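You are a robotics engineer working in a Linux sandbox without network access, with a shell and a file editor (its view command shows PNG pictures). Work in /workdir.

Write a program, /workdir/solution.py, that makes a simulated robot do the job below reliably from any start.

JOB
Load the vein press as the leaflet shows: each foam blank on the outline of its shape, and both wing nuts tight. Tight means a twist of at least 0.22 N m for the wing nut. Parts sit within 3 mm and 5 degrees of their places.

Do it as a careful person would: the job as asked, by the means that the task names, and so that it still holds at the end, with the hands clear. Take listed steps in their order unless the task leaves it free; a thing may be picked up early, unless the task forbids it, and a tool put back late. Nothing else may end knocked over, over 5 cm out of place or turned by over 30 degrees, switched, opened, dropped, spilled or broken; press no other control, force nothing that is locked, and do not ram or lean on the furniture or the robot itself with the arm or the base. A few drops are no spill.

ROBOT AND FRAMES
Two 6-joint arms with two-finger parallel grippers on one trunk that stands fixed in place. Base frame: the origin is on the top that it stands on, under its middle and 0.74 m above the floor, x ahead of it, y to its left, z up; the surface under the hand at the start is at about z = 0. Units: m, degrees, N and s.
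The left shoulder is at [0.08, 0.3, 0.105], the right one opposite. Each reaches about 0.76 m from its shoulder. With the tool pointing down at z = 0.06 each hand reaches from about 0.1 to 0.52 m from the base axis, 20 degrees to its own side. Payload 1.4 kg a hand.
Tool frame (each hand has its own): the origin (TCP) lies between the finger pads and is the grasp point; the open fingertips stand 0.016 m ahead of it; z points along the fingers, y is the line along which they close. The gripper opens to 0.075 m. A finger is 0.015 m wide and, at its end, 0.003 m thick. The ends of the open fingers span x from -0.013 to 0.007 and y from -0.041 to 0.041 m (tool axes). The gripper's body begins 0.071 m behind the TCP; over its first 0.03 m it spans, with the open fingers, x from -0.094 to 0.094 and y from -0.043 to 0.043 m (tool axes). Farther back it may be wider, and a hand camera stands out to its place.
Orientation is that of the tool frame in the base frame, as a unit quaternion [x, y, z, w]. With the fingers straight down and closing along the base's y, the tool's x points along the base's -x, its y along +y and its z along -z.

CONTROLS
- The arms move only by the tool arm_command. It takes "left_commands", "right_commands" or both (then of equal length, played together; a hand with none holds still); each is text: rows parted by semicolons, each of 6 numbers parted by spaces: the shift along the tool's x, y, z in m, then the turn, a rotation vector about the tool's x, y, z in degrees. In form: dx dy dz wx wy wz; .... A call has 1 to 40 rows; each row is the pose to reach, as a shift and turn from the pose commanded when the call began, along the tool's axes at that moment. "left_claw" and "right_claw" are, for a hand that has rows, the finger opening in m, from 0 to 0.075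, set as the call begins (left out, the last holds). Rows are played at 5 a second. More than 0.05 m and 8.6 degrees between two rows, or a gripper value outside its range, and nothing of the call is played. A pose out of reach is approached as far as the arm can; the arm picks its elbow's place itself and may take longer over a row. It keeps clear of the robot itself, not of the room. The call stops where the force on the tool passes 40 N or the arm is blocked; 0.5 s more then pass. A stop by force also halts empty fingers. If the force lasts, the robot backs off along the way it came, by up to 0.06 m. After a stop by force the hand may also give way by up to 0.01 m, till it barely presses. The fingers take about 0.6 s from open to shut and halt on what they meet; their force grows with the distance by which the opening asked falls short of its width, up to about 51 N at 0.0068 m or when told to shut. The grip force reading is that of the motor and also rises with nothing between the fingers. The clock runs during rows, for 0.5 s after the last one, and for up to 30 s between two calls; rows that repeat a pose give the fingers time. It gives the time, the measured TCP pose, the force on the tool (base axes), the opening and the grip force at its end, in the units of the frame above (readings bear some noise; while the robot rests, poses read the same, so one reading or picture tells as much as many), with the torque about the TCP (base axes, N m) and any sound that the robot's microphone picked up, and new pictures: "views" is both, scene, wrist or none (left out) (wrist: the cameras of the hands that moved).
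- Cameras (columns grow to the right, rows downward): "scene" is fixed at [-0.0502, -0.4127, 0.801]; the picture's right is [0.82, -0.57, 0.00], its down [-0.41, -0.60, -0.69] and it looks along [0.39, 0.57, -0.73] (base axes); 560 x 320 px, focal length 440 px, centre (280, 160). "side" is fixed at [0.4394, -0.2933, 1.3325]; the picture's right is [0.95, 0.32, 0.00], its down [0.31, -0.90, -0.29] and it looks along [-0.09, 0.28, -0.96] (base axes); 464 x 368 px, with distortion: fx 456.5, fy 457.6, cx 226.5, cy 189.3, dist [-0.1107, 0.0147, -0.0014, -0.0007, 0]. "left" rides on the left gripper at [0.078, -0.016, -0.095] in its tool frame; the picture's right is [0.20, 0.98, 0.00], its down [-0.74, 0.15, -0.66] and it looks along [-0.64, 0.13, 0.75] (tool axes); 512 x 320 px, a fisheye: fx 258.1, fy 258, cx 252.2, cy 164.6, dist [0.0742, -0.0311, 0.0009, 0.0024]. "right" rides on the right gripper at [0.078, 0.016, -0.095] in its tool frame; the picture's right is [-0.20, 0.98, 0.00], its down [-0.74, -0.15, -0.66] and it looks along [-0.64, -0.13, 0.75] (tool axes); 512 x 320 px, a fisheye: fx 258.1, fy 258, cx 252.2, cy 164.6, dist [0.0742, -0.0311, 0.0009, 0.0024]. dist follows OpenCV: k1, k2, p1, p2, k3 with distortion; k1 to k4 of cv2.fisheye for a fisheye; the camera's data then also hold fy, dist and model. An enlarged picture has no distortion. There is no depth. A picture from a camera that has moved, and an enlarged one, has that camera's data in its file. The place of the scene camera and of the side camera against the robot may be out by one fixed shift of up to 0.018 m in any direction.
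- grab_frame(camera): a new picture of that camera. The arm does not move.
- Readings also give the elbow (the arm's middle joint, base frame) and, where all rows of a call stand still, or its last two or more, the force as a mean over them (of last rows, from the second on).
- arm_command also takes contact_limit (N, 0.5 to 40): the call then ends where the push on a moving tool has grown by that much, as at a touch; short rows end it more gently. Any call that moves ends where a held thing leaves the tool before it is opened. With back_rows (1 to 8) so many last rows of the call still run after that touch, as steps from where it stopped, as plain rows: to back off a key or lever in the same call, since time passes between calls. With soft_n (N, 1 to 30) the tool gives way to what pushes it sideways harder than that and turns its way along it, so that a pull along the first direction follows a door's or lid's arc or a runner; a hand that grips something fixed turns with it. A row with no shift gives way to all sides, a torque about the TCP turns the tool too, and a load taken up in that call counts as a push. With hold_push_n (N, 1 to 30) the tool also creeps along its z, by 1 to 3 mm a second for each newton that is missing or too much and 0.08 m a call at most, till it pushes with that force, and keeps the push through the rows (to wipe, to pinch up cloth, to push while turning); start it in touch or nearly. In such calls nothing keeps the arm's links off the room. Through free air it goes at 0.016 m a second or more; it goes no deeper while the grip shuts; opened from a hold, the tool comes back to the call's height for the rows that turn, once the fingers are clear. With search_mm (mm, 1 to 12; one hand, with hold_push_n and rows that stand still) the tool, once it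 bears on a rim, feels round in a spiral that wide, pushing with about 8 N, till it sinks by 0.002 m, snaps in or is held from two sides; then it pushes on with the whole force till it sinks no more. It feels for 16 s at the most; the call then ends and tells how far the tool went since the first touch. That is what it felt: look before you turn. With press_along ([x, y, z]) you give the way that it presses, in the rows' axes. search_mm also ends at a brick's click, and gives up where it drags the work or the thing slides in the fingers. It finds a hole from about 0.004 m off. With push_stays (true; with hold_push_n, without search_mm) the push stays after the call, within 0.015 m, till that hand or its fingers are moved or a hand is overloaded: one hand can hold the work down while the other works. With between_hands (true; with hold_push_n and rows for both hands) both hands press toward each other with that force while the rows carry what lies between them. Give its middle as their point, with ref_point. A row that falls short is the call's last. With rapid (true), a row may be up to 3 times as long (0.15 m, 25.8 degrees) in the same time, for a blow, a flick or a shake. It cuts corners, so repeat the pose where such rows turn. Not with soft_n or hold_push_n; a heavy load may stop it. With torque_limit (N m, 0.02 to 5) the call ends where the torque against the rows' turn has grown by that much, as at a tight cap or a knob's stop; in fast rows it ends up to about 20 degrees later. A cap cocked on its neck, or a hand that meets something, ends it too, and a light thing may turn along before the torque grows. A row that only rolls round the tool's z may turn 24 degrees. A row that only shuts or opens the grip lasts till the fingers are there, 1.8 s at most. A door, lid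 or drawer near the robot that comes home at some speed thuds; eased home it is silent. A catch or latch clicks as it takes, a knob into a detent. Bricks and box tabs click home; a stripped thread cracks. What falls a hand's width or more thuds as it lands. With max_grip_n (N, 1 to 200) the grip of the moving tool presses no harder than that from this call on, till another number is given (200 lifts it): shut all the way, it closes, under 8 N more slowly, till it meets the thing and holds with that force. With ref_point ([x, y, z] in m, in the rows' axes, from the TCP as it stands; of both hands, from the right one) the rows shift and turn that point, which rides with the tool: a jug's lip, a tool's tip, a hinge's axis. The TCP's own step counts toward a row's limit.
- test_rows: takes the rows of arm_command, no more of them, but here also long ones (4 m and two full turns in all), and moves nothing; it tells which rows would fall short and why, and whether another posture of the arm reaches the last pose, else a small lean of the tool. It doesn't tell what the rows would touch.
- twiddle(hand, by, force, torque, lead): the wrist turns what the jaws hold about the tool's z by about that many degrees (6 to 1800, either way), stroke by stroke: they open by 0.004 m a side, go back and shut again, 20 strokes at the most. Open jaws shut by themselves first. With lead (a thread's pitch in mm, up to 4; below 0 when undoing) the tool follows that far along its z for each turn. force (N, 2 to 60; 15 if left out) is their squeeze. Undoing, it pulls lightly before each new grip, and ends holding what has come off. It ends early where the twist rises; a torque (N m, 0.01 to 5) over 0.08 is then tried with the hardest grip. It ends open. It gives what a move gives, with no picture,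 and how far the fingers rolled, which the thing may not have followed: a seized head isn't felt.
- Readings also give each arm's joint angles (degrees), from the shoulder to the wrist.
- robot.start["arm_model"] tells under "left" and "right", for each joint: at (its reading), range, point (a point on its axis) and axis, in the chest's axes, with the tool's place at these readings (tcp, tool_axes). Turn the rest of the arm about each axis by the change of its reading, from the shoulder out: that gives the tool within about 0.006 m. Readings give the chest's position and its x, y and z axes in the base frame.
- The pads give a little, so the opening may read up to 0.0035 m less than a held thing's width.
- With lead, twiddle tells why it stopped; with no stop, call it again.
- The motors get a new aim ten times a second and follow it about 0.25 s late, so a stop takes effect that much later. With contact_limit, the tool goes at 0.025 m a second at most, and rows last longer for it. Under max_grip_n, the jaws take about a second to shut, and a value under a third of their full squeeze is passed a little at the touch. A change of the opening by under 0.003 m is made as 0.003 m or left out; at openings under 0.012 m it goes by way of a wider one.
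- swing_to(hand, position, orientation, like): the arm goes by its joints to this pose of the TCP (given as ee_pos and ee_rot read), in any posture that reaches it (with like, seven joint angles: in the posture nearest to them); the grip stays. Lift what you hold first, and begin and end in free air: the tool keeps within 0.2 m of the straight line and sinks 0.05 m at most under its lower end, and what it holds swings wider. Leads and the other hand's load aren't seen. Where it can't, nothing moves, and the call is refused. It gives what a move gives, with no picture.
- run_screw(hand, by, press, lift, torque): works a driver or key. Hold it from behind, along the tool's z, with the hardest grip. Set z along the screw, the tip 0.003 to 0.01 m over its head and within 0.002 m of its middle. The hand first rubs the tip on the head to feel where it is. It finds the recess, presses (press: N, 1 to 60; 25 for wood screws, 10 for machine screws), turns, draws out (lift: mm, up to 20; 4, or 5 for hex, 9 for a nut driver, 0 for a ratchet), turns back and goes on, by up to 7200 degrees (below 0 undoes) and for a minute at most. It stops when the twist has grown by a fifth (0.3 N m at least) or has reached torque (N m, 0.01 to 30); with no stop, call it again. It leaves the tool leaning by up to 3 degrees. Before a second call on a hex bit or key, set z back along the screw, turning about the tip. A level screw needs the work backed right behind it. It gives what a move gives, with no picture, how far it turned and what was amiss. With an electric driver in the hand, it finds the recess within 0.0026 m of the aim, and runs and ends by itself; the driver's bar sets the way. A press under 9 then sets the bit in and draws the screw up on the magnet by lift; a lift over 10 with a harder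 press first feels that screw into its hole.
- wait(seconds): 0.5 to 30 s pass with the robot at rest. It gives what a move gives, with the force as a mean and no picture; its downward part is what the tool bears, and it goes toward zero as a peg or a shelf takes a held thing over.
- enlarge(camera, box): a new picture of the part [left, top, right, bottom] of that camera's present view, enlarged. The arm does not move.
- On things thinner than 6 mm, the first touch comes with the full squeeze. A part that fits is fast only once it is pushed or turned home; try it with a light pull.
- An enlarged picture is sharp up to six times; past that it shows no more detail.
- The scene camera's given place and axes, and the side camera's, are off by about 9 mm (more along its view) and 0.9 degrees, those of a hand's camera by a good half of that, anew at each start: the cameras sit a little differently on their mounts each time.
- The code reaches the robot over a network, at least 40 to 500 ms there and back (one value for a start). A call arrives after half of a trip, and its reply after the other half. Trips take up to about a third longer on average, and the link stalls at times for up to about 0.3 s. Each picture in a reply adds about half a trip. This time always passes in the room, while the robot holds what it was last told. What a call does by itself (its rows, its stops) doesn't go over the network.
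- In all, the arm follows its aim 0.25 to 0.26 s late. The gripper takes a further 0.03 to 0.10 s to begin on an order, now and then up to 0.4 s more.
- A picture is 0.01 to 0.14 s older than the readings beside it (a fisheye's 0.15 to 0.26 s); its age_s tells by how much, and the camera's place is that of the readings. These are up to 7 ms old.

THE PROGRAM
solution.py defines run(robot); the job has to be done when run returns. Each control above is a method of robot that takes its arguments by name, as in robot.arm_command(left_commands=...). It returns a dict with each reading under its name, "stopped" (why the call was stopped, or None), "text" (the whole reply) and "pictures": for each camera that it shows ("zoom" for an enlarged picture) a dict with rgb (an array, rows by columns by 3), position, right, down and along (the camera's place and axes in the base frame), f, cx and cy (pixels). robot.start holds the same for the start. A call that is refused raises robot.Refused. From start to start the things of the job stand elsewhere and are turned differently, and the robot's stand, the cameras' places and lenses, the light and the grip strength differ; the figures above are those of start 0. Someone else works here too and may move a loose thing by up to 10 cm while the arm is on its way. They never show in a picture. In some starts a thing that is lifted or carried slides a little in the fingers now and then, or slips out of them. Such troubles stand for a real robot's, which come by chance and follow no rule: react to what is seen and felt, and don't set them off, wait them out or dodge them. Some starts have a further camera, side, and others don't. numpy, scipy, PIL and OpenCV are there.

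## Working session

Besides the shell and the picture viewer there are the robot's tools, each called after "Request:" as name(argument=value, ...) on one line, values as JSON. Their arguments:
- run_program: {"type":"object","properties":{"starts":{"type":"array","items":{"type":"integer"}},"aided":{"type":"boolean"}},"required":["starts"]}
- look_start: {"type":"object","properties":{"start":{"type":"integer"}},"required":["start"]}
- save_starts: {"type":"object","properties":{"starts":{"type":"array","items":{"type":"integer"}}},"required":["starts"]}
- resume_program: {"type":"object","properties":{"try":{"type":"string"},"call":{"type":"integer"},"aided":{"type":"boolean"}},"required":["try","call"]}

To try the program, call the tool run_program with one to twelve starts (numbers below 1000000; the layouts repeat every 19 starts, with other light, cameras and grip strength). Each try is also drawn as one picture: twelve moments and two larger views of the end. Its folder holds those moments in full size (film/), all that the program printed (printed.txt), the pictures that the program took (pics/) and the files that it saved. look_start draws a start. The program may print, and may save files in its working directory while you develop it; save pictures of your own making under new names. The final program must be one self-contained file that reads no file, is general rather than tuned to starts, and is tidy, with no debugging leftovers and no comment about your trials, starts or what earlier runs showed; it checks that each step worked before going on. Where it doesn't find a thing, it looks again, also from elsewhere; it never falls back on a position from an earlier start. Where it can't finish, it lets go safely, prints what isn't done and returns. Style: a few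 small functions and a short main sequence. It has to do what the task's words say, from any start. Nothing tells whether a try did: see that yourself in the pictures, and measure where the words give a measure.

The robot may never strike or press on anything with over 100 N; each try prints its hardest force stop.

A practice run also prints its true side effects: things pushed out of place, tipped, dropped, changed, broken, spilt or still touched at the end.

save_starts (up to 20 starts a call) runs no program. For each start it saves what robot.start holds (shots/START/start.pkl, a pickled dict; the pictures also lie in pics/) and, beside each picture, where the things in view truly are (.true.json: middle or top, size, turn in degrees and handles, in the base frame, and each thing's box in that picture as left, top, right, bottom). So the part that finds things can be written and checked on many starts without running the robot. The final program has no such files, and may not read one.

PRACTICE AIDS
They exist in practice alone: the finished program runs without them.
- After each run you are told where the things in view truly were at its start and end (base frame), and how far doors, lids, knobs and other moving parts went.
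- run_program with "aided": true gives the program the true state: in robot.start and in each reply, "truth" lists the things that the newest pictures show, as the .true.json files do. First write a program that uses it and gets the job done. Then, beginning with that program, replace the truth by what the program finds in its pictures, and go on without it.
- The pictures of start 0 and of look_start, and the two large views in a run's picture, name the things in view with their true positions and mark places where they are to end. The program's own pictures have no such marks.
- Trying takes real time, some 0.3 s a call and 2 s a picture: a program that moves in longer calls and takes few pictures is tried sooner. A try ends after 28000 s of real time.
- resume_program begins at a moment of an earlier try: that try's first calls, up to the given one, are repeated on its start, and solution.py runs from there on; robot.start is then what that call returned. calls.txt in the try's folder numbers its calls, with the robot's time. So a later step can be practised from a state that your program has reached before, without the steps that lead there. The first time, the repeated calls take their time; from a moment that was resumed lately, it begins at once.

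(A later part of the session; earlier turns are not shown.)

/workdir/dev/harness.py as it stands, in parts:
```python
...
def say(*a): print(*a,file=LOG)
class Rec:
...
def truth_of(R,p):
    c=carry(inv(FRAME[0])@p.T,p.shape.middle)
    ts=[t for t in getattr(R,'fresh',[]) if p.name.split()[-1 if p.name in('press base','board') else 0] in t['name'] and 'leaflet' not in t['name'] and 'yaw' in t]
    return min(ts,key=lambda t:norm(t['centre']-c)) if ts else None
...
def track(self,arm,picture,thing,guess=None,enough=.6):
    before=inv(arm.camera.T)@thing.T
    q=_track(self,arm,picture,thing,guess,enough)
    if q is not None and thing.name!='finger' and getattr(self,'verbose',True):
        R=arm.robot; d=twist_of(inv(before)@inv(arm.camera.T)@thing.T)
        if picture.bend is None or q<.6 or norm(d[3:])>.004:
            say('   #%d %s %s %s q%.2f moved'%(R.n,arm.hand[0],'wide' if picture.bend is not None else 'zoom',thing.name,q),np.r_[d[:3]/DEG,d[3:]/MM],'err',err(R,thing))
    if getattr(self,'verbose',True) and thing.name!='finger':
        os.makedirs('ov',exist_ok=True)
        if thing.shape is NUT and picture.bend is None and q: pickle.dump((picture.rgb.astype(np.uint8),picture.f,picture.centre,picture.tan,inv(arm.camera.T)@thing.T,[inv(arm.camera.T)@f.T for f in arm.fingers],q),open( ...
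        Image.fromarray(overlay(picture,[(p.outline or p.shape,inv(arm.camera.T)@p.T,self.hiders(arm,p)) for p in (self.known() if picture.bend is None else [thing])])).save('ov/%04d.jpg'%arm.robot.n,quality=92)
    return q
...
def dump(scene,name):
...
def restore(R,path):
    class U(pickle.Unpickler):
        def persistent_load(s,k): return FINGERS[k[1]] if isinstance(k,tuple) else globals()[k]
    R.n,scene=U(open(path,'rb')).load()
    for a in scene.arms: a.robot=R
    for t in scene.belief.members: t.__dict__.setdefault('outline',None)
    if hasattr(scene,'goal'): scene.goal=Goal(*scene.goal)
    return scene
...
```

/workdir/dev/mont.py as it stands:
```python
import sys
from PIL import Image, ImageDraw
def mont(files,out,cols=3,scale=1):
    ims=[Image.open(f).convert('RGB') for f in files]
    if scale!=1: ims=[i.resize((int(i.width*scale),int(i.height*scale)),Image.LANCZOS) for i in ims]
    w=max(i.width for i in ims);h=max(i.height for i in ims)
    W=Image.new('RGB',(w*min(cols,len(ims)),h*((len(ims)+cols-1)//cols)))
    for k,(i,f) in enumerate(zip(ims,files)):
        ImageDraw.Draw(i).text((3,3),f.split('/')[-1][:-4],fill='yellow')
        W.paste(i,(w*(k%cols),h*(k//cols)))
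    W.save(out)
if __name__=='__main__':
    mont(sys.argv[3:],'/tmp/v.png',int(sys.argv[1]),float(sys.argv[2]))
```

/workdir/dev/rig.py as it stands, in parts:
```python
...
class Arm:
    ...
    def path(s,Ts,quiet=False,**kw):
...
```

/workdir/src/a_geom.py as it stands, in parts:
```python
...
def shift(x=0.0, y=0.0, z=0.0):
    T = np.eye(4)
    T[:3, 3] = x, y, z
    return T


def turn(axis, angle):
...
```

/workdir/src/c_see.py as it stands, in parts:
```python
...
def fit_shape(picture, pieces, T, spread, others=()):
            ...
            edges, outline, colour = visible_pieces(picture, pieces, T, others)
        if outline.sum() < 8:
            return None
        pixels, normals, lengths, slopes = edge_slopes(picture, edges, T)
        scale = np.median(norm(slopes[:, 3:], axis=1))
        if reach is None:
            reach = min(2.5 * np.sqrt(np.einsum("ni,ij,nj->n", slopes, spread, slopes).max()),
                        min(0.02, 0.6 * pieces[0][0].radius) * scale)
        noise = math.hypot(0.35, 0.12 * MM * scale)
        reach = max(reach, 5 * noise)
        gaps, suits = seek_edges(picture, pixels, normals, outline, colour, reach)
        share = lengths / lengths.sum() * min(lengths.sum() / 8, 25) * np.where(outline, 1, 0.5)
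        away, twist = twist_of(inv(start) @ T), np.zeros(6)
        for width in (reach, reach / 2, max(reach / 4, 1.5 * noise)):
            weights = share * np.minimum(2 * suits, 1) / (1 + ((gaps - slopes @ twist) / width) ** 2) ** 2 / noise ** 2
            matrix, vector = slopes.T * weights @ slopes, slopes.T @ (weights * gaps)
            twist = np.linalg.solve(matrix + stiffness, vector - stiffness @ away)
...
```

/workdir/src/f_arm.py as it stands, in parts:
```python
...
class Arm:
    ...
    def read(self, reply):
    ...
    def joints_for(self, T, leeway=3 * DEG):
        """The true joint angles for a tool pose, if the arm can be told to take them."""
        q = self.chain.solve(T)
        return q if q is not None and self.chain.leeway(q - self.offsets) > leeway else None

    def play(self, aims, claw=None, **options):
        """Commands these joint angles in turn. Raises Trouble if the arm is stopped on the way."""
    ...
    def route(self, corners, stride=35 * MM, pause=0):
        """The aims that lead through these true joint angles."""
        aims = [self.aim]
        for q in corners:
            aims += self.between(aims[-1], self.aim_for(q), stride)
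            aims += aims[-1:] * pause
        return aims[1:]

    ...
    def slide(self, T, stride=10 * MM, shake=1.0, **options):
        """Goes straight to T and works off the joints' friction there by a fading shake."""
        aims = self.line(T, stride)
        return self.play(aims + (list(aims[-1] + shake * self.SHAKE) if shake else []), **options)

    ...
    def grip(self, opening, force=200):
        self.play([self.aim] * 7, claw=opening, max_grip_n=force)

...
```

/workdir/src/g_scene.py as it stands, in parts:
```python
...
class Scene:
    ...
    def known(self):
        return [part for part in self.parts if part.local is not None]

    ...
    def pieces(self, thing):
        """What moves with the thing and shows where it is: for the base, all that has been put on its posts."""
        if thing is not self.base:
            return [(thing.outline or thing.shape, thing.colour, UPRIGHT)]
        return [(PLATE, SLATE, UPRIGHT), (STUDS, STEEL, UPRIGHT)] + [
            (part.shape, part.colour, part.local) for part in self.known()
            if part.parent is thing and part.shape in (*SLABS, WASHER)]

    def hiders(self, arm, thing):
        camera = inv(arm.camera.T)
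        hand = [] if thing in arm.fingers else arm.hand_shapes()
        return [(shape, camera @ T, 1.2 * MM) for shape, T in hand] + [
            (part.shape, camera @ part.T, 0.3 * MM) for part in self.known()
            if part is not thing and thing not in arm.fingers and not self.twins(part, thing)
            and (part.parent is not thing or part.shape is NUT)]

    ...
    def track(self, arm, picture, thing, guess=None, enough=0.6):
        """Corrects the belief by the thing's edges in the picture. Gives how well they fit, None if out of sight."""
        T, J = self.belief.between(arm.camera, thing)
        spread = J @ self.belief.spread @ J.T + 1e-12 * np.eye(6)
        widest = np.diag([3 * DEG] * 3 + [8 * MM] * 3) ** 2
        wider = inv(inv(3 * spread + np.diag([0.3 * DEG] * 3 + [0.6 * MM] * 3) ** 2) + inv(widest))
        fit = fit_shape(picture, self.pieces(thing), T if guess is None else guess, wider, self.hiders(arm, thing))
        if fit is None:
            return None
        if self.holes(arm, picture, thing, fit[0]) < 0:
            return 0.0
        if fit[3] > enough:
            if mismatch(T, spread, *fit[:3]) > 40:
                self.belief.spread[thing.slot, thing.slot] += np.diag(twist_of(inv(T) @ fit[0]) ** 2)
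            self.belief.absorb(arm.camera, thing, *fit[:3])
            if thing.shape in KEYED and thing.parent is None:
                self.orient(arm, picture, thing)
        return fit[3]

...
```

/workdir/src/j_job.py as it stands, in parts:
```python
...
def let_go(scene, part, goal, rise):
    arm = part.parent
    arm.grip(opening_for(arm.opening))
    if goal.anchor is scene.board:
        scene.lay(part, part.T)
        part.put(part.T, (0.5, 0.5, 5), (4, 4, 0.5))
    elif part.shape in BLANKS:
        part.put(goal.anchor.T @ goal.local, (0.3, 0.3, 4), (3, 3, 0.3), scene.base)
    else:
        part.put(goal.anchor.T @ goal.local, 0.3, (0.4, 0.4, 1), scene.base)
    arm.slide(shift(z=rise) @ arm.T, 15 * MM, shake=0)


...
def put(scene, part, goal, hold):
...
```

Request:
resume_program(try="019_start19", call=373, aided=true)

```text
start 19: the program ran to its end; ended at 999 s after 76 calls; force stops 0; side effects: press wing is still touched; picture: runs/026_start19/film.png
truly, at the start (base frame, m): press base middle [0.33, 0.1, 0.056], turned -90.0 degrees; teal mould middle [0.355, 0.315, 0.016], turned -90.0 degrees; foam leaf blank middle [0.363, -0.071, 0.019], turned -90.0 degrees; cream mould middle [0.45, 0.315, 0.016], turned -90.0 degrees; foam petal blank middle [0.275, -0.07, 0.019], turned -90.0 degrees; blue mould middle [0.216, 0.399, 0.016], turned 117.0 degrees; clamp bar middle [0.455, 0.1, 0.016], turned -90.0 degrees; thick washer middle [0.418, -0.064, 0.014], turned -152.0 degrees; thick washer middle [0.43, -0.016, 0.014], turned -139.0 degrees; wing nut middle [0.351, -0.188, 0.018], turned 83.0 degrees; wing nut middle [0.192, 0.04, 0.008], turned 115.0 degrees; red plug middle [0.376, -0.409, 0.007],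 turned -90.0 degrees; red plug middle [0.376, -0.481, 0.007], turned -90.0 degrees; press work board middle [0.35, 0.1, 0.009], turned -90.0 degrees; red lead middle [0.267, -0.445, 0.003]; vein press leaflet middle [0.605, 0.137, 0.133], turned -90.0 degrees
truly, at the end (base frame, m): press base middle [0.33, 0.1, 0.056], turned -90.0 degrees; teal mould middle [0.33, 0.1, 0.03], turned -90.0 degrees; cream mould middle [0.33, 0.101, 0.047], turned -90.0 degrees; blue mould middle [0.33, 0.1, 0.064], turned -90.0 degrees; clamp bar middle [0.33, 0.1, 0.078], turned -90.0 degrees; thick washer middle [0.33, 0.03, 0.089], turned -158.0 degrees; thick washer middle [0.33, 0.17, 0.089], turned 128.0 degrees; wing nut middle [0.323, 0.183, 0.108], turned 38.0 degrees; wing nut middle [0.192, 0.04, 0.008], turned 115.0 degrees; press work board middle [0.35, 0.1, 0.009], turned -90.0 degrees; red lead middle [0.267, -0.445, 0.003]; red plug middle [0.376, -0.409, 0.007], turned -90.0 degrees; red plug middle [0.376, -0.481, 0.007], turned -90.0 degrees; vein press leaflet middle [0.605, 0.137, 0.133], turned -90.0 degrees; white plug middle [0.376, -0.558, 0.007], turned -90.0 degrees
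```

```bash
cd /workdir; cat runs/026_start19/log.txt | cut -c1-170; cd runs/026_start19/ov; python3 /workdir/dev/mont.py 4 0.6 $(ls *.jpg | tail -n 8)
```

```text
   #376 r zoom wing nut q0.99 moved [-0.2  0.5 -0.5 -0.4  0.6  0.6] err [2.8 3.5 0.7 0.4]
   #378 r zoom wing nut q0.99 moved [-0.   0.1 -0.  -0.7 -0.1 -0.3] err [2.4 3.7 0.8 0.4]
gripped 0.0415 14.8 [ 0.2 -0.5 -0.2 -2.8 -0.4 -1.6]
   #385 r zoom wing nut q0.89 moved [ 0.2  0.   0.1 -0.1  0.1  0.1] err [ 2.7  3.   0.9 -0. ]
   #388 r zoom wing nut q0.98 moved [-3.2 -0.3 -1.2  0.1 -1.3 -0.2] err [3.4 3.5 1.2 0.7]
   #392 r zoom wing nut q0.97 moved [-0.5  0.5 -0.2 -0.1 -0.1  0. ] err [4.1 3.2 0.8 0.8]
   #396 REPORT wing nut believed [ 122.4 -104.    15.5  -70.5   21.4] true [ 124. -103.   16.  -70.   22.]
   #398 REPORT wing nut believed [ 121.5 -104.3   15.3  -70.3   21.5] true [ 123. -102.   16.  -70.   22.]
   #402 r zoom wing nut q0.99 moved [ 0.2 -0.2 -0.1 -0.2  0.1  1.5] err [ 2.   3.4 -0.   1.3]
      nuts [([0.231, -0.028, 0.021], -160.0, 0, [0.009, 0.033]), ([0.192, 0.04, 0.008], 115.0, 90, [-0.006, 0.023])]
...............################.....
   #406 l zoom wing nut q0.82 moved [ 0.2 -0.1 -0.1  1.   0.2  1.3] err [ 1.   1.3 -0.   1. ]
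   #408 l zoom wing nut q0.86 moved [ 0.1 -0.1  0.   0.3  0.4  0.7] err [ 1.   1.1 -0.   1. ]
gripped 0.0157 50.6 [-0.1  0.   0.1 -0.3  1.5  0. ]
   #415 l zoom wing nut q0.83 moved [-0.3  0.3  0.1 -0.1 -0.2  0. ] err [0.  1.5 1.2 0.9]
      nuts [([0.231, -0.027, 0.055], -160.0, 2, [0.043, 0.068]), ([0.192, 0.04, 0.008], 115.0, 90, [-0.006, 0.023])]
   #418 l wide press base q0.53 moved [-0. -0.  0. -0.  0. -0.] err [-0.  0. -0.  0.]
   #419 l zoom press base q0.42 moved [-0. -0.  0. -0.  0. -0.] err [-0.  0. -0.  0.]
   #420 l zoom press base q0.70 moved [  0.3   0.5 179.7   1.   -2.3  -0.9] err [ -0.1  -0.5  -0.  180. ]
   #421 l zoom wing nut q0.83 moved [-0.3  0.3  0.4  0.  -0.1  0. ] err [-0.7 -0.2 -0.1 -0.3]
   #427 l zoom press base q0.47 moved [-0.  0. -0.  0. -0.  0.] err [ -0.1  -0.5  -0.  180. ]
   #428 l zoom press base q0.61 moved [ -0.1  -1.1 179.9   2.2   2.6  -2.8] err [0. 0. 0. 0.]
   #429 l zoom wing nut q0.79 moved [ 0.5  0.2 -0.2  0.3  0.1  0.3] err [ 0.1  1.   2.3 -0. ]
   #434 l zoom press base q0.51 moved [-0.  0.  0. -0.  0.  0.] err [ 0. -0.  0.  0.]
   #435 l zoom press base q0.69 moved [ -0.    0.  179.8   1.2  -0.7  -0. ] err [ -0.1  -0.3   0.  180. ]
   #436 l zoom wing nut q0.76 moved [-0.2 -0.3  0.1 -0.2 -0.1 -0.2] err [-0.4  0.7  0.4  0.4]
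   #437 REPORT wing nut believed [-69.1  -1.7 111.4 110.4   0.2] true [ 70.   2. 111. -70.   0.]
   #443 REPORT wing nut believed [ 79.6   3.4 108.4 -52.6   4. ] true [-78.  -2. 109. 128.   4.]
== checkpoint over call 443 t 985.5
-1 [2.3, -0.4, 0.0]
   #445 REPORT wing nut believed [ 82.1   6.4 105.4 -52.6   4.7] true [-81.  -5. 106. 128.   5.]
-4 [-1.8, -1.0, 0.1]
   #447 REPORT wing nut believed [ 83.5   6.7 103.  -52.7   4.9] true [-82.  -6. 104. 127.   5.]
-8 [0.1, -1.0, -0.4]
   #449 REPORT wing nut believed [ 84.5   8.7  98.2 -52.6   5.4] true [-83.  -7.  99. 128.   5.]
== checkpoint down call 449 t 998.5
```

View /tmp/v.png

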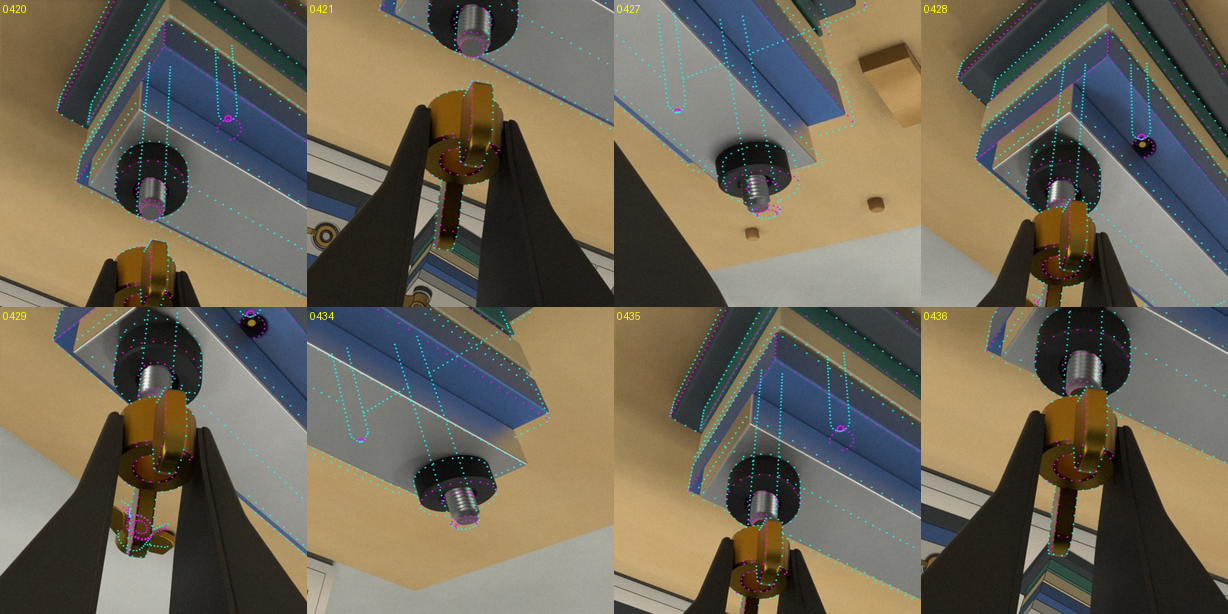

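```bash
cd /workdir; python3 - <<'EOF'
p='src/c_see.py'; s=open(p).read()
s=s.replace("noise = math.hypot(0.35, 0.12 * MM * scale)","noise = math.hypot(0.35, (0.12 if len(pieces) < 3 else 0.25) * MM * scale)")
open(p,'w').write(s)
p='src/g_scene.py'; s=open(p).read()
s=s.replace("if thing.shape in KEYED and thing.parent is None:","if thing.shape in KEYED and thing.parent is None and len(self.pieces(thing)) < 3:")
open(p,'w').write(s)
p='src/j_job.py'; s=open(p).read()
s=s.replace("part.put(goal.anchor.T @ goal.local, 0.3, (0.4, 0.4, 1), scene.base)","part.put(goal.anchor.T @ goal.local, (0.1, 0.1, 0.3), (0.4, 0.4, 0.1), scene.base)")
open(p,'w').write(s)
p='dev/harness.py'; s=open(p).read()
s=s.replace("[(p.outline or p.shape,inv(arm.camera.T)@p.T,self.hiders(arm,p)) for p in (self.known() if picture.bend is None else [thing])]","[(p.outline or p.shape,inv(arm.camera.T)@p.T,self.hiders(arm,p)+[(o.shape,inv(arm.camera.T)@o.T,0) for o in self.known() if o.parent is p]) for p in (self.known() if picture.bend is None else [thing])]")
open(p,'w').write(s)
p='solution.py'; s=open(p).read()
s=s.replace("    try:\n","""    try:
        for p,h in zip([scene.teal,scene.cream,scene.blue,scene.bar,*scene.washers],(14,31,48,62,76,76)):
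            p.put(scene.base.T@shift(round(p.local[0,3],2),0,h*MM),(0.1, 0.1, 0.3), (0.4, 0.4, 0.1), scene.base)
""",1)
open(p,'w').write(s)
EOF
```

```text
(no output)
```

Request:
resume_program(try="019_start19", call=373, aided=true)

```text
start 19: the program ran to its end; ended at 967 s after 74 calls; force stops 0; side effects: press wing is still touched; picture: runs/027_start19/film.png
truly, at the start (base frame, m): press base middle [0.33, 0.1, 0.056], turned -90.0 degrees; teal mould middle [0.355, 0.315, 0.016], turned -90.0 degrees; foam leaf blank middle [0.363, -0.071, 0.019], turned -90.0 degrees; cream mould middle [0.45, 0.315, 0.016], turned -90.0 degrees; foam petal blank middle [0.275, -0.07, 0.019], turned -90.0 degrees; blue mould middle [0.216, 0.399, 0.016], turned 117.0 degrees; clamp bar middle [0.455, 0.1, 0.016], turned -90.0 degrees; thick washer middle [0.418, -0.064, 0.014], turned -152.0 degrees; thick washer middle [0.43, -0.016, 0.014], turned -139.0 degrees; wing nut middle [0.351, -0.188, 0.018], turned 83.0 degrees; wing nut middle [0.192, 0.04, 0.008], turned 115.0 degrees; red plug middle [0.376, -0.409, 0.007], turned -90.0 degrees; red plug middle [0.376, -0.481, 0.007], turned -90.0 degrees; press work board middle [0.35, 0.1, 0.009], turned -90.0 degrees; red lead middle [0.267, -0.445, 0.003]; vein press leaflet middle [0.605, 0.137, 0.133], turned -90.0 degrees
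truly, at the end (base frame, m): press base middle [0.33, 0.1, 0.056], turned -90.0 degrees; teal mould middle [0.33, 0.1, 0.03], turned -90.0 degrees; cream mould middle [0.33, 0.101, 0.047], turned -90.0 degrees; blue mould middle [0.33, 0.1, 0.064], turned -90.0 degrees; clamp bar middle [0.33, 0.1, 0.078], turned -90.0 degrees; thick washer middle [0.33, 0.03, 0.089], turned -158.0 degrees; thick washer middle [0.33, 0.17, 0.089], turned 128.0 degrees; wing nut middle [0.33, 0.03, 0.113], turned -160.0 degrees; wing nut middle [0.192, 0.04, 0.008], turned 115.0 degrees; press work board middle [0.35, 0.1, 0.009], turned -90.0 degrees; red lead middle [0.267, -0.445, 0.003]; red plug middle [0.376, -0.409, 0.007], turned -90.0 degrees; red plug middle [0.376, -0.481, 0.007], turned -90.0 degrees; vein press leaflet middle [0.605, 0.137, 0.133], turned -90.0 degrees; white plug middle [0.376, -0.558, 0.007], turned -90.0 degrees
```

```bash
cd /workdir; cat runs/027_start19/log.txt | tail -n +11| cut -c1-170; cd runs/027_start19/ov; python3 /workdir/dev/mont.py 4 0.6 $(ls *.jpg | tail -n 8)
```

```text
...............################.....
   #406 l zoom wing nut q0.79 moved [ 0.3 -0.   0.1  0.9  0.2  1.3] err [-0.   1.6 -0.   0.8]
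   #408 l zoom wing nut q0.89 moved [ 0.1 -0.2  0.1 -0.8  0.2  1. ] err [ 0.7  2.  -0.   0.9]
gripped 0.0157 50.6 [ 0.   0.   0.1  0.3  1.1 -0.2]
   #415 l zoom wing nut q0.82 moved [-0.5  0.3  0.1  0.3 -0.1  0.3] err [-0.5  0.9  0.2  0.9]
      nuts [([0.23, -0.025, 0.056], -162.0, 2, [0.043, 0.068]), ([0.192, 0.04, 0.008], 115.0, 90, [-0.006, 0.023])]
   #419 l zoom press base q0.93 moved [-0.   0.   0.2 -0.2  0.1 -0.6] err [-0. -0. -0.  0.]
   #420 l zoom press base q0.79 moved [-0.  -0.1  0.   0.1 -0.   0.1] err [ 0. -0.  0.  0.]
   #421 l zoom wing nut q0.76 moved [-0.3  0.7  0.3  0.  -0.1  0.1] err [-1.   0.2  1.4 -0.5]
   #426 l zoom press base q0.92 moved [-0.   0.   0.1 -0.4 -0.1 -0.1] err [0. 0. 0. 0.]
   #427 l zoom press base q0.75 moved [ 0.  -0.1  0.1  0.2  0.1  0.2] err [ 0.  0. -0.  0.]
   #428 l zoom wing nut q0.76 moved [ 0.1 -0.1 -0.1 -0.2 -0.  -0.2] err [-0.7 -0.   0.4 -0.3]
   #433 l zoom press base q0.92 moved [-0.   0.1 -0.  -0.4  0.1 -0.1] err [0. 0. 0. 0.]
   #434 l zoom press base q0.75 moved [ 0. -0.  0.  0.  0.  0.] err [0. 0. 0. 0.]
   #435 l zoom wing nut q0.81 moved [ 0.1 -0.1 -0.   0.   0.  -0. ] err [-0.5  0.5  0.7 -0.1]
   #436 REPORT wing nut believed [ 69.5  -1.5 110.7 -70.1   0.2] true [ 70.  -1. 110. -70.   0.]
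   #441 REPORT wing nut believed [ 70.2  -0.  109.  -70.    0.1] true [ 70.   0. 109. -70.   0.]
== checkpoint over call 441 t 954.4
-1 [-0.4, 0.4, -1.1]
   #443 REPORT wing nut believed [ 70.4  -0.7 104.9 -70.    0.2] true [ 70.   0. 104. -70.   0.]
-4 [-0.3, -0.3, 0.3]
   #445 REPORT wing nut believed [ 70.3  -0.7 104.6 -70.    0.3] true [ 70.   0. 104. -70.   0.]
-8 [2.0, -2.0, 3.8]
   #447 REPORT wing nut believed [ 70.1  -0.3 104.5 -70.2   0.8] true [ 70.   0. 104. -70.   0.]
== checkpoint down call 447 t 966.4
```

View /tmp/v.png

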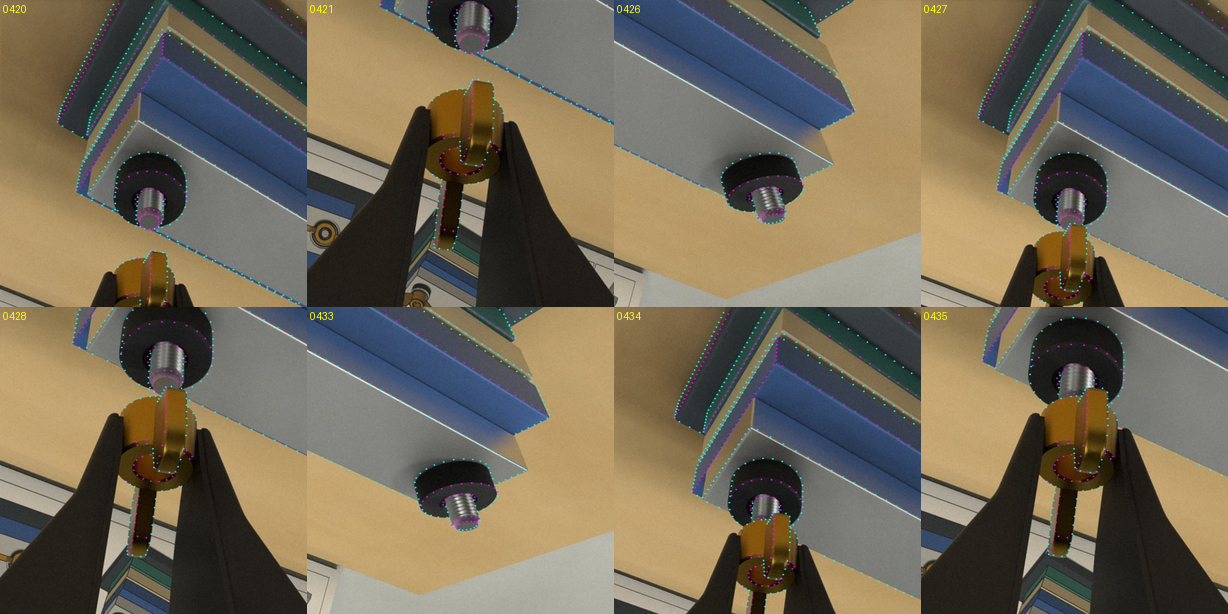

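```bash
cd /workdir; cat > solution.py <<'EOF'
import sys; sys.path.insert(0,'/workdir/dev')
from harness import *
def run(robot):
    R=Rec(robot); scene=restore(R,'/workdir/runs/027_start19/down.pkl'); scene.verbose=False
    try:
        part=min(scene.nuts,key=lambda n:n.T[1,3]); arm=part.parent
        tool=inv(part.local)
        at=lambda yaw,z: scene.base.T@shift(70*MM,0,z*MM)@turn('z',yaw*DEG)@tool
        say(''.join('.#'[arm.joints_for(at(y,92),3*DEG) is not None] for y in range(-360,0,10)))
        def state(tag):
            R.grab_frame(camera=arm.hand); tb=truth_of(R,scene.base); tn=min((t for t in R.fresh if 'nut' in t['name']),key=lambda t:-t['centre'][2])
            T=inv(scene.base.T)@arm.T@inv(tool)
            say(tag,'hand',np.r_[T[:3,3]*1e3,math.degrees(math.atan2(T[1,0],T[0,0]))],'F',arm.reply['left_ft_force'],'M',arm.reply['left_ft_torque'],'open',arm.opening,'| nut',tn['centre'],tn['yaw'],tn['tilt'],'base',tb and (tb['centre'],tb['yaw']))
        def spin(a,b,z,**k):
            n=int(abs(b-a)/7)+1
            aims=arm.route([arm.joints_for(at(y,z),0) for y in np.linspace(a,b,n+1)[1:]]); arm.play(aims+aims[-1:],**k)
        y=-70
        for k in range(4):
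            spin(y,y-35,88); y-=35; state('turn %d'%y)
        arm.slide(at(y,98),shake=.5); state('pull')
        arm.slide(at(y,90),shake=.5); state('back')
        dump(scene,'started')
        for k in range(3):
            arm.grip(.058); state('open'); spin(y,y+150,91.5); state('ret')
            break
    except Exception: say(traceback.format_exc())
EOF
```

```text
(no output)
```

Request:
resume_program(try="027_start19", call=447, aided=true)

```text
start 19: the program ran to its end; ended at 967 s after 0 calls; force stops 0; side effects: press wing is still touched; picture: runs/028_start19/film.png
truly, at the start (base frame, m): press base middle [0.33, 0.1, 0.056], turned -90.0 degrees; teal mould middle [0.355, 0.315, 0.016], turned -90.0 degrees; foam leaf blank middle [0.363, -0.071, 0.019], turned -90.0 degrees; cream mould middle [0.45, 0.315, 0.016], turned -90.0 degrees; foam petal blank middle [0.275, -0.07, 0.019], turned -90.0 degrees; blue mould middle [0.216, 0.399, 0.016], turned 117.0 degrees; clamp bar middle [0.455, 0.1, 0.016], turned -90.0 degrees; thick washer middle [0.418, -0.064, 0.014], turned -152.0 degrees; thick washer middle [0.43, -0.016, 0.014], turned -139.0 degrees; wing nut middle [0.351, -0.188, 0.018], turned 83.0 degrees; wing nut middle [0.192, 0.04, 0.008], turned 115.0 degrees; red plug middle [0.376, -0.409, 0.007], turned -90.0 degrees; red plug middle [0.376, -0.481, 0.007], turned -90.0 degrees; press work board middle [0.35, 0.1, 0.009], turned -90.0 degrees; red lead middle [0.267, -0.445, 0.003]; vein press leaflet middle [0.605, 0.137, 0.133], turned -90.0 degrees
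truly, at the end (base frame, m): press base middle [0.33, 0.1, 0.056], turned -90.0 degrees; teal mould middle [0.33, 0.1, 0.03], turned -90.0 degrees; cream mould middle [0.33, 0.101, 0.047], turned -90.0 degrees; blue mould middle [0.33, 0.1, 0.064], turned -90.0 degrees; clamp bar middle [0.33, 0.1, 0.078], turned -90.0 degrees; thick washer middle [0.33, 0.03, 0.089], turned -158.0 degrees; thick washer middle [0.33, 0.17, 0.089], turned 128.0 degrees; wing nut middle [0.33, 0.03, 0.113], turned -160.0 degrees; wing nut middle [0.192, 0.04, 0.008], turned 115.0 degrees; press work board middle [0.35, 0.1, 0.009], turned -90.0 degrees; red lead middle [0.267, -0.445, 0.003]; red plug middle [0.376, -0.409, 0.007], turned -90.0 degrees; red plug middle [0.376, -0.481, 0.007], turned -90.0 degrees; vein press leaflet middle [0.605, 0.137, 0.133], turned -90.0 degrees; white plug middle [0.376, -0.558, 0.007], turned -90.0 degrees
```

```bash
cd /workdir; cat runs/028_start19/log.txt | cut -c1-220
```

```text
Traceback (most recent call last):
  File "solution.py", line 9, in run
    say(''.join('.#'[arm.joints_for(at(y,92),3*DEG) is not None] for y in range(-360,0,10)))
        ~~~~~~~^^^^^^^^^^^^^^^^^^^^^^^^^^^^^^^^^^^^^^^^^^^^^^^^^^^^^^^^^^^^^^^^^^^^^^^^^^^^
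  File "solution.py", line 9, in <genexpr>
    say(''.join('.#'[arm.joints_for(at(y,92),3*DEG) is not None] for y in range(-360,0,10)))
                     ^^^^^^^^^^^^^^
AttributeError: 'NoneType' object has no attribute 'joints_for'
```

```bash
cd /workdir; sed -i 's/part=min(scene.nuts,key=lambda n:n.T\[1,3\]); arm=part.parent/part=max(scene.nuts,key=lambda n:n.T[2,3]); arm=part.parent/' solution.py
```

```text
(no output)
```

Request:
resume_program(try="027_start19", call=447, aided=true)

```text
start 19: the program ran to its end; ended at 997 s after 16 calls; force stops 0; side effects: none; picture: runs/029_start19/film.png
truly, at the start (base frame, m): press base middle [0.33, 0.1, 0.056], turned -90.0 degrees; teal mould middle [0.355, 0.315, 0.016], turned -90.0 degrees; foam leaf blank middle [0.363, -0.071, 0.019], turned -90.0 degrees; cream mould middle [0.45, 0.315, 0.016], turned -90.0 degrees; foam petal blank middle [0.275, -0.07, 0.019], turned -90.0 degrees; blue mould middle [0.216, 0.399, 0.016], turned 117.0 degrees; clamp bar middle [0.455, 0.1, 0.016], turned -90.0 degrees; thick washer middle [0.418, -0.064, 0.014], turned -152.0 degrees; thick washer middle [0.43, -0.016, 0.014], turned -139.0 degrees; wing nut middle [0.351, -0.188, 0.018], turned 83.0 degrees; wing nut middle [0.192, 0.04, 0.008], turned 115.0 degrees; red plug middle [0.376, -0.409, 0.007], turned -90.0 degrees; red plug middle [0.376, -0.481, 0.007], turned -90.0 degrees; press work board middle [0.35, 0.1, 0.009], turned -90.0 degrees; red lead middle [0.267, -0.445, 0.003]; vein press leaflet middle [0.605, 0.137, 0.133], turned -90.0 degrees
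truly, at the end (base frame, m): press base middle [0.33, 0.1, 0.056], turned -90.0 degrees; teal mould middle [0.33, 0.1, 0.03], turned -90.0 degrees; cream mould middle [0.33, 0.101, 0.047], turned -90.0 degrees; blue mould middle [0.33, 0.1, 0.064], turned -90.0 degrees; clamp bar middle [0.33, 0.1, 0.078], turned -90.0 degrees; thick washer middle [0.33, 0.03, 0.089], turned -158.0 degrees; thick washer middle [0.33, 0.17, 0.089], turned 128.0 degrees; wing nut middle [0.33, 0.03, 0.113], turned 61.0 degrees; wing nut middle [0.192, 0.04, 0.008], turned 115.0 degrees; press work board middle [0.35, 0.1, 0.009], turned -90.0 degrees; red lead middle [0.267, -0.445, 0.003]; red plug middle [0.376, -0.409, 0.007], turned -90.0 degrees; red plug middle [0.376, -0.481, 0.007], turned -90.0 degrees; vein press leaflet middle [0.605, 0.137, 0.133], turned -90.0 degrees; white plug middle [0.376, -0.558, 0.007], turned -90.0 degrees
```

```bash
cd /workdir; cat runs/029_start19/log.txt | cut -c1-220
```

```text
.............#####################..
turn -105 hand [  70.5   -0.5   92.3 -104.5] F [2.0, -2.2, 3.6] M [0.14, 0.0, 0.1] open 0.0157 | nut [0.33, 0.03, 0.113] 166.0 0 base ([0.33, 0.1, 0.056], -90.0)
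turn -140 hand [  70.5   -0.6   91.9 -139.3] F [-0.8, -1.7, 1.8] M [0.08, 0.07, 0.05] open 0.0157 | nut [0.33, 0.03, 0.113] 131.0 0 base ([0.33, 0.1, 0.056], -90.0)
turn -175 hand [  70.6   -0.9   91.9 -174.4] F [-3.6, 2.3, -2.3] M [-0.04, -0.13, 0.05] open 0.0157 | nut [0.33, 0.03, 0.113] 97.0 0 base ([0.33, 0.1, 0.056], -90.0)
turn -210 hand [ 71.3  -1.9  91.6 150.7] F [-1.8, 2.1, -1.3] M [-0.05, 0.06, 0.05] open 0.0157 | nut [0.33, 0.03, 0.113] 62.0 0 base ([0.33, 0.1, 0.056], -90.0)
pull hand [ 69.7  -1.   92.2 150. ] F [-1.3, 0.8, -5.0] M [-0.15, -0.26, 0.01] open 0.0157 | nut [0.33, 0.03, 0.113] 61.0 0 base ([0.33, 0.1, 0.056], -90.0)
back hand [ 71.1  -2.   92.  150. ] F [0.6, -1.0, 1.6] M [0.0, 0.09, 0.02] open 0.0157 | nut [0.33, 0.03, 0.113] 61.0 0 base ([0.33, 0.1, 0.056], -90.0)
== checkpoint started call 459 t 986.4
open hand [ 70.9  -1.8  92.  150. ] F [0.9, -1.5, -0.1] M [0.02, 0.05, -0.04] open 0.058 | nut [0.33, 0.03, 0.113] 61.0 0 base ([0.33, 0.1, 0.056], -90.0)
ret hand [ 71.1  -0.5  93.2 -60.3] F [-1.8, 2.3, -1.7] M [-0.04, 0.03, -0.02] open 0.058 | nut [0.33, 0.03, 0.113] 61.0 0 base ([0.33, 0.1, 0.056], -90.0)
```

```bash
cd /workdir; cat > solution.py <<'EOF'
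import sys; sys.path.insert(0,'/workdir/dev')
from harness import *
def run(robot):
    R=Rec(robot); scene=restore(R,'/workdir/runs/029_start19/started.pkl'); scene.verbose=False
    try:
        part=max(scene.nuts,key=lambda n:n.T[2,3]); arm=part.parent
        tool=inv(part.local)
        at=lambda yaw,z: scene.base.T@shift(70*MM,0,z*MM)@turn('z',yaw*DEG)@tool
        def state(tag):
            R.grab_frame(camera=arm.hand); tb=truth_of(R,scene.base); tn=min((t for t in R.fresh if 'nut' in t['name']),key=lambda t:-t['centre'][2])
            T=inv(scene.base.T)@arm.T@inv(tool)
            say(tag,'hand',np.r_[T[:3,3]*1e3,math.degrees(math.atan2(T[1,0],T[0,0]))],'F',arm.reply['left_ft_force'],'M',arm.reply['left_ft_torque'],'open',arm.opening,'| nut',tn['centre'],tn['yaw'],tn['tilt'],'base',tb and (tb['centre'],tb['yaw']))
        def spin(a,b,z,**k):
            n=int(abs(b-a)/7)+1
            aims=arm.route([arm.joints_for(at(y,z),0) for y in np.linspace(a,b,n+1)[1:]]); arm.play(aims+aims[-1:],**k)
        y=-210; z=92
        for k in range(16):
            arm.grip(.058); spin(y,y+180,z); arm.slide(at(y+180,z),shake=.7); arm.grip(0)
            try: spin(y+180,y,z-.6,torque_limit=.3)
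            except Trouble:
                state('stop'); say(arm.reply['text']); say({k:v for k,v in arm.reply.items() if k not in('truth','pictures','text')}); dump(scene,'stop'); break
            z-=.6; state('stroke %d'%k)
    except Exception: say(traceback.format_exc())
EOF
```

```text
(no output)
```

Request:
resume_program(try="029_start19", call=459, aided=true)

```text
start 19: the program ran to its end; ended at 1342 s after 96 calls; force stops 0; side effects: press wing is still touched; picture: runs/030_start19/film.png
truly, at the start (base frame, m): press base middle [0.33, 0.1, 0.056], turned -90.0 degrees; teal mould middle [0.355, 0.315, 0.016], turned -90.0 degrees; foam leaf blank middle [0.363, -0.071, 0.019], turned -90.0 degrees; cream mould middle [0.45, 0.315, 0.016], turned -90.0 degrees; foam petal blank middle [0.275, -0.07, 0.019], turned -90.0 degrees; blue mould middle [0.216, 0.399, 0.016], turned 117.0 degrees; clamp bar middle [0.455, 0.1, 0.016], turned -90.0 degrees; thick washer middle [0.418, -0.064, 0.014], turned -152.0 degrees; thick washer middle [0.43, -0.016, 0.014], turned -139.0 degrees; wing nut middle [0.351, -0.188, 0.018], turned 83.0 degrees; wing nut middle [0.192, 0.04, 0.008], turned 115.0 degrees; red plug middle [0.376, -0.409, 0.007], turned -90.0 degrees; red plug middle [0.376, -0.481, 0.007], turned -90.0 degrees; press work board middle [0.35, 0.1, 0.009], turned -90.0 degrees; red lead middle [0.267, -0.445, 0.003]; vein press leaflet middle [0.605, 0.137, 0.133], turned -90.0 degrees
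truly, at the end (base frame, m): press base middle [0.33, 0.1, 0.056], turned -90.0 degrees; teal mould middle [0.33, 0.1, 0.03], turned -90.0 degrees; cream mould middle [0.33, 0.101, 0.047], turned -90.0 degrees; blue mould middle [0.331, 0.1, 0.066], turned -90.0 degrees; clamp bar middle [0.331, 0.1, 0.08], turned -90.0 degrees; thick washer middle [0.33, 0.029, 0.086], turned -161.0 degrees; thick washer middle [0.33, 0.169, 0.097], turned 122.0 degrees; wing nut middle [0.33, 0.03, 0.103], turned -173.0 degrees; wing nut middle [0.192, 0.04, 0.008], turned 115.0 degrees; press work board middle [0.35, 0.1, 0.009], turned -90.0 degrees; red lead middle [0.267, -0.445, 0.003]; red plug middle [0.376, -0.409, 0.007], turned -90.0 degrees; red plug middle [0.376, -0.481, 0.007], turned -90.0 degrees; vein press leaflet middle [0.605, 0.137, 0.133], turned -90.0 degrees; white plug middle [0.376, -0.558, 0.007], turned -90.0 degrees
```

```bash
cd /workdir; cat runs/030_start19/log.txt | cut -c1-700
```

```text
stroke 0 hand [ 70.5  -1.3  93.6 150.5] F [-2.3, 1.8, -0.4] M [0.01, -0.02, 0.05] open 0.0157 | nut [0.33, 0.03, 0.112] -117.0 0 base ([0.33, 0.1, 0.056], -90.0)
stroke 1 hand [ 70.9  -1.8  90.3 150.3] F [-3.9, 1.2, -0.4] M [-0.12, -0.22, 0.06] open 0.0157 | nut [0.33, 0.03, 0.111] 64.0 0 base ([0.33, 0.1, 0.056], -90.0)
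stroke 2 hand [ 70.3  -1.2  92.1 150.5] F [-3.4, 0.7, 0.0] M [0.03, -0.12, 0.04] open 0.0157 | nut [0.33, 0.03, 0.111] -114.0 0 base ([0.33, 0.1, 0.056], -90.0)
stroke 3 hand [ 71.3  -1.6  91.4 150.8] F [-2.8, 2.7, 0.8] M [-0.01, -0.02, 0.05] open 0.0157 | nut [0.33, 0.03, 0.11] 69.0 0 base ([0.33, 0.1, 0.056], -90.0)
stroke 4 hand [ 71.4  -1.9  88.3 150.3] F [-3.2, 0.3, -0.1] M [-0.05, -0.32, 0.03] open 0.0154 | nut [0.33, 0.03, 0.11] -108.0 0 base ([0.33, 0.1, 0.056], -90.0)
stroke 5 hand [ 71.3  -2.   89.5 150.5] F [-3.8, 1.5, 0.4] M [0.0, 0.08, 0.05] open 0.0154 | nut [0.33, 0.03, 0.109] 74.0 0 base ([0.33, 0.1, 0.056], -90.0)
stroke 6 hand [ 70.5  -1.6  89.  150.5] F [-2.7, 1.7, 0.1] M [0.01, -0.05, 0.02] open 0.0154 | nut [0.33, 0.03, 0.108] -104.0 0 base ([0.33, 0.1, 0.056], -90.0)
stroke 7 hand [ 70.1  -1.3  87.8 150.3] F [-4.2, 1.9, -0.1] M [-0.11, -0.15, 0.09] open 0.0154 | nut [0.33, 0.03, 0.108] 76.0 0 base ([0.33, 0.1, 0.056], -90.0)
stroke 8 hand [ 71.7  -2.2  87.8 150.4] F [-3.3, 0.2, -0.2] M [0.08, 0.11, 0.03] open 0.0154 | nut [0.33, 0.03, 0.107] -104.0 0 base ([0.33, 0.1, 0.056], -90.0)
stroke 9 hand [ 71.3  -2.   86.8 150.5] F [-2.5, 1.3, 0.3] M [0.07, 0.01, 0.06] open 0.0154 | nut [0.33, 0.03, 0.107] 76.0 0 base ([0.33, 0.1, 0.056], -90.0)
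stroke 10 hand [ 70.5  -1.5  86.5 150.9] F [-3.0, 1.2, 0.5] M [0.0, -0.04, 0.05] open 0.0154 | nut [0.33, 0.03, 0.106] -103.0 0 base ([0.33, 0.1, 0.056], -90.0)
stroke 11 hand [ 71.7  -2.4  85.6 150.5] F [-6.2, 4.9, 0.0] M [-0.17, -0.17, 0.07] open 0.0154 | nut [0.33, 0.03, 0.105] 77.0 0 base ([0.33, 0.1, 0.056], -90.0)
stroke 12 hand [ 70.9  -1.4  85.8 150.5] F [-3.8, 3.1, 0.2] M [-0.02, -0.04, 0.08] open 0.0154 | nut [0.33, 0.03, 0.105] -103.0 0 base ([0.33, 0.1, 0.056], -90.0)
stroke 13 hand [ 71.   -1.8  83.7 150.6] F [-4.8, 2.5, 0.8] M [-0.08, -0.21, 0.02] open 0.0154 | nut [0.33, 0.03, 0.104] 77.0 0 base ([0.33, 0.1, 0.056], -90.0)
stroke 14 hand [ 71.3  -1.6  84.9 151.1] F [-2.4, 1.5, 0.0] M [0.09, 0.03, 0.08] open 0.0154 | nut [0.33, 0.03, 0.103] -102.0 0 base ([0.33, 0.1, 0.056], -90.0)
  # 554 arm_command stopped in row 12 (left hand): the torque grew by the amount asked; the commanded pose is now the measured one 
stop hand [  71.4   -1.6   82.8 -102.4] F [-1.0, 0.5, 0.0] M [-0.01, -0.02, 0.07] open 0.0157 | nut [0.33, 0.03, 0.103] -173.0 0 base ([0.33, 0.1, 0.056], -90.0)
t: 1340.8
left_ee_pos: [0.3272, 0.0264, 0.1136]
left_ee_rot: [0.093, 0.987, -0.03, 0.129]
left_ft_force: [-1.0, 0.5, 0.0]
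left_ft_torque: [-0.01, -0.02, 0.07]
left_grip_width: 0.0157
left_grasp_force: 50.8
left_joint angles: [45.0, 19.5, 0.0, 83.4, 63.3, 96.7, 33.4]
left_elbow: [0.1371, 0.2228, 0.354]
right_ee_pos: [0.2541, -0.3723, 0.199]
right_ee_rot: [0.218, 0.952, -0.018, 0.212]
right_ft_force: [0.3, -0.4, -0.2]
right_ft_torque: [0.01, 0.0, 0.01]
right_grip_width: 0.0577
right_grasp_force: 0.0
right_joint angles: [-22.8, -24.2, 0.0, 107.0, 72.7, 87.9, 3.4]
right_elbow: [-0.021, -0.2659, 0.346]
left joints allow a turn about the tool's z of: [160.0, -80.0]
chest position: [-0.0001, -0.0001, 0.1049]
chest axes: [[1.0, 0.0, 0.0], [0.0, 1.0, 0.0], [0.0, 0.0, 1.0]]
stopped in row 12 (left hand): the torque grew by the amount asked; the commanded pose is now the measured one
{'stopped': 'stopped in row 12 (left hand): the torque grew by the amount asked; the commanded pose is now the measured one', 't': 1340.8, 'left_ee_pos': [0.3272, 0.0264, 0.1136], 'left_ee_rot': [0.093, 0.987, -0.03, 0.129], 'left_ft_force': [-1.0, 0.5, 0.0], 'left_ft_torque': [-0.01, -0.02, 0.07], 'left_grip_width': 0.0157, 'left_grasp_force': 50.8, 'left_joint angles': [45.0, 19.5, 0.0, 83.4, 63.3, 96.7, 33.4], 'left_elbow': [0.1371, 0.2228, 0.354], 'right_ee_pos': [0.2541, -0.3723, 0.199], 'right_ee_rot': [0.218, 0.952, -0.018, 0.212], 'right_ft_force': [0.3, -0.4, -0.2], 'right_ft_torque': [0.01, 0.0, 0.01], 'right_grip_width': 0.0577, 'right_grasp_force': 0.0, 'right_joint angles': [-22
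== checkpoint stop call 555 t 1340.8
```

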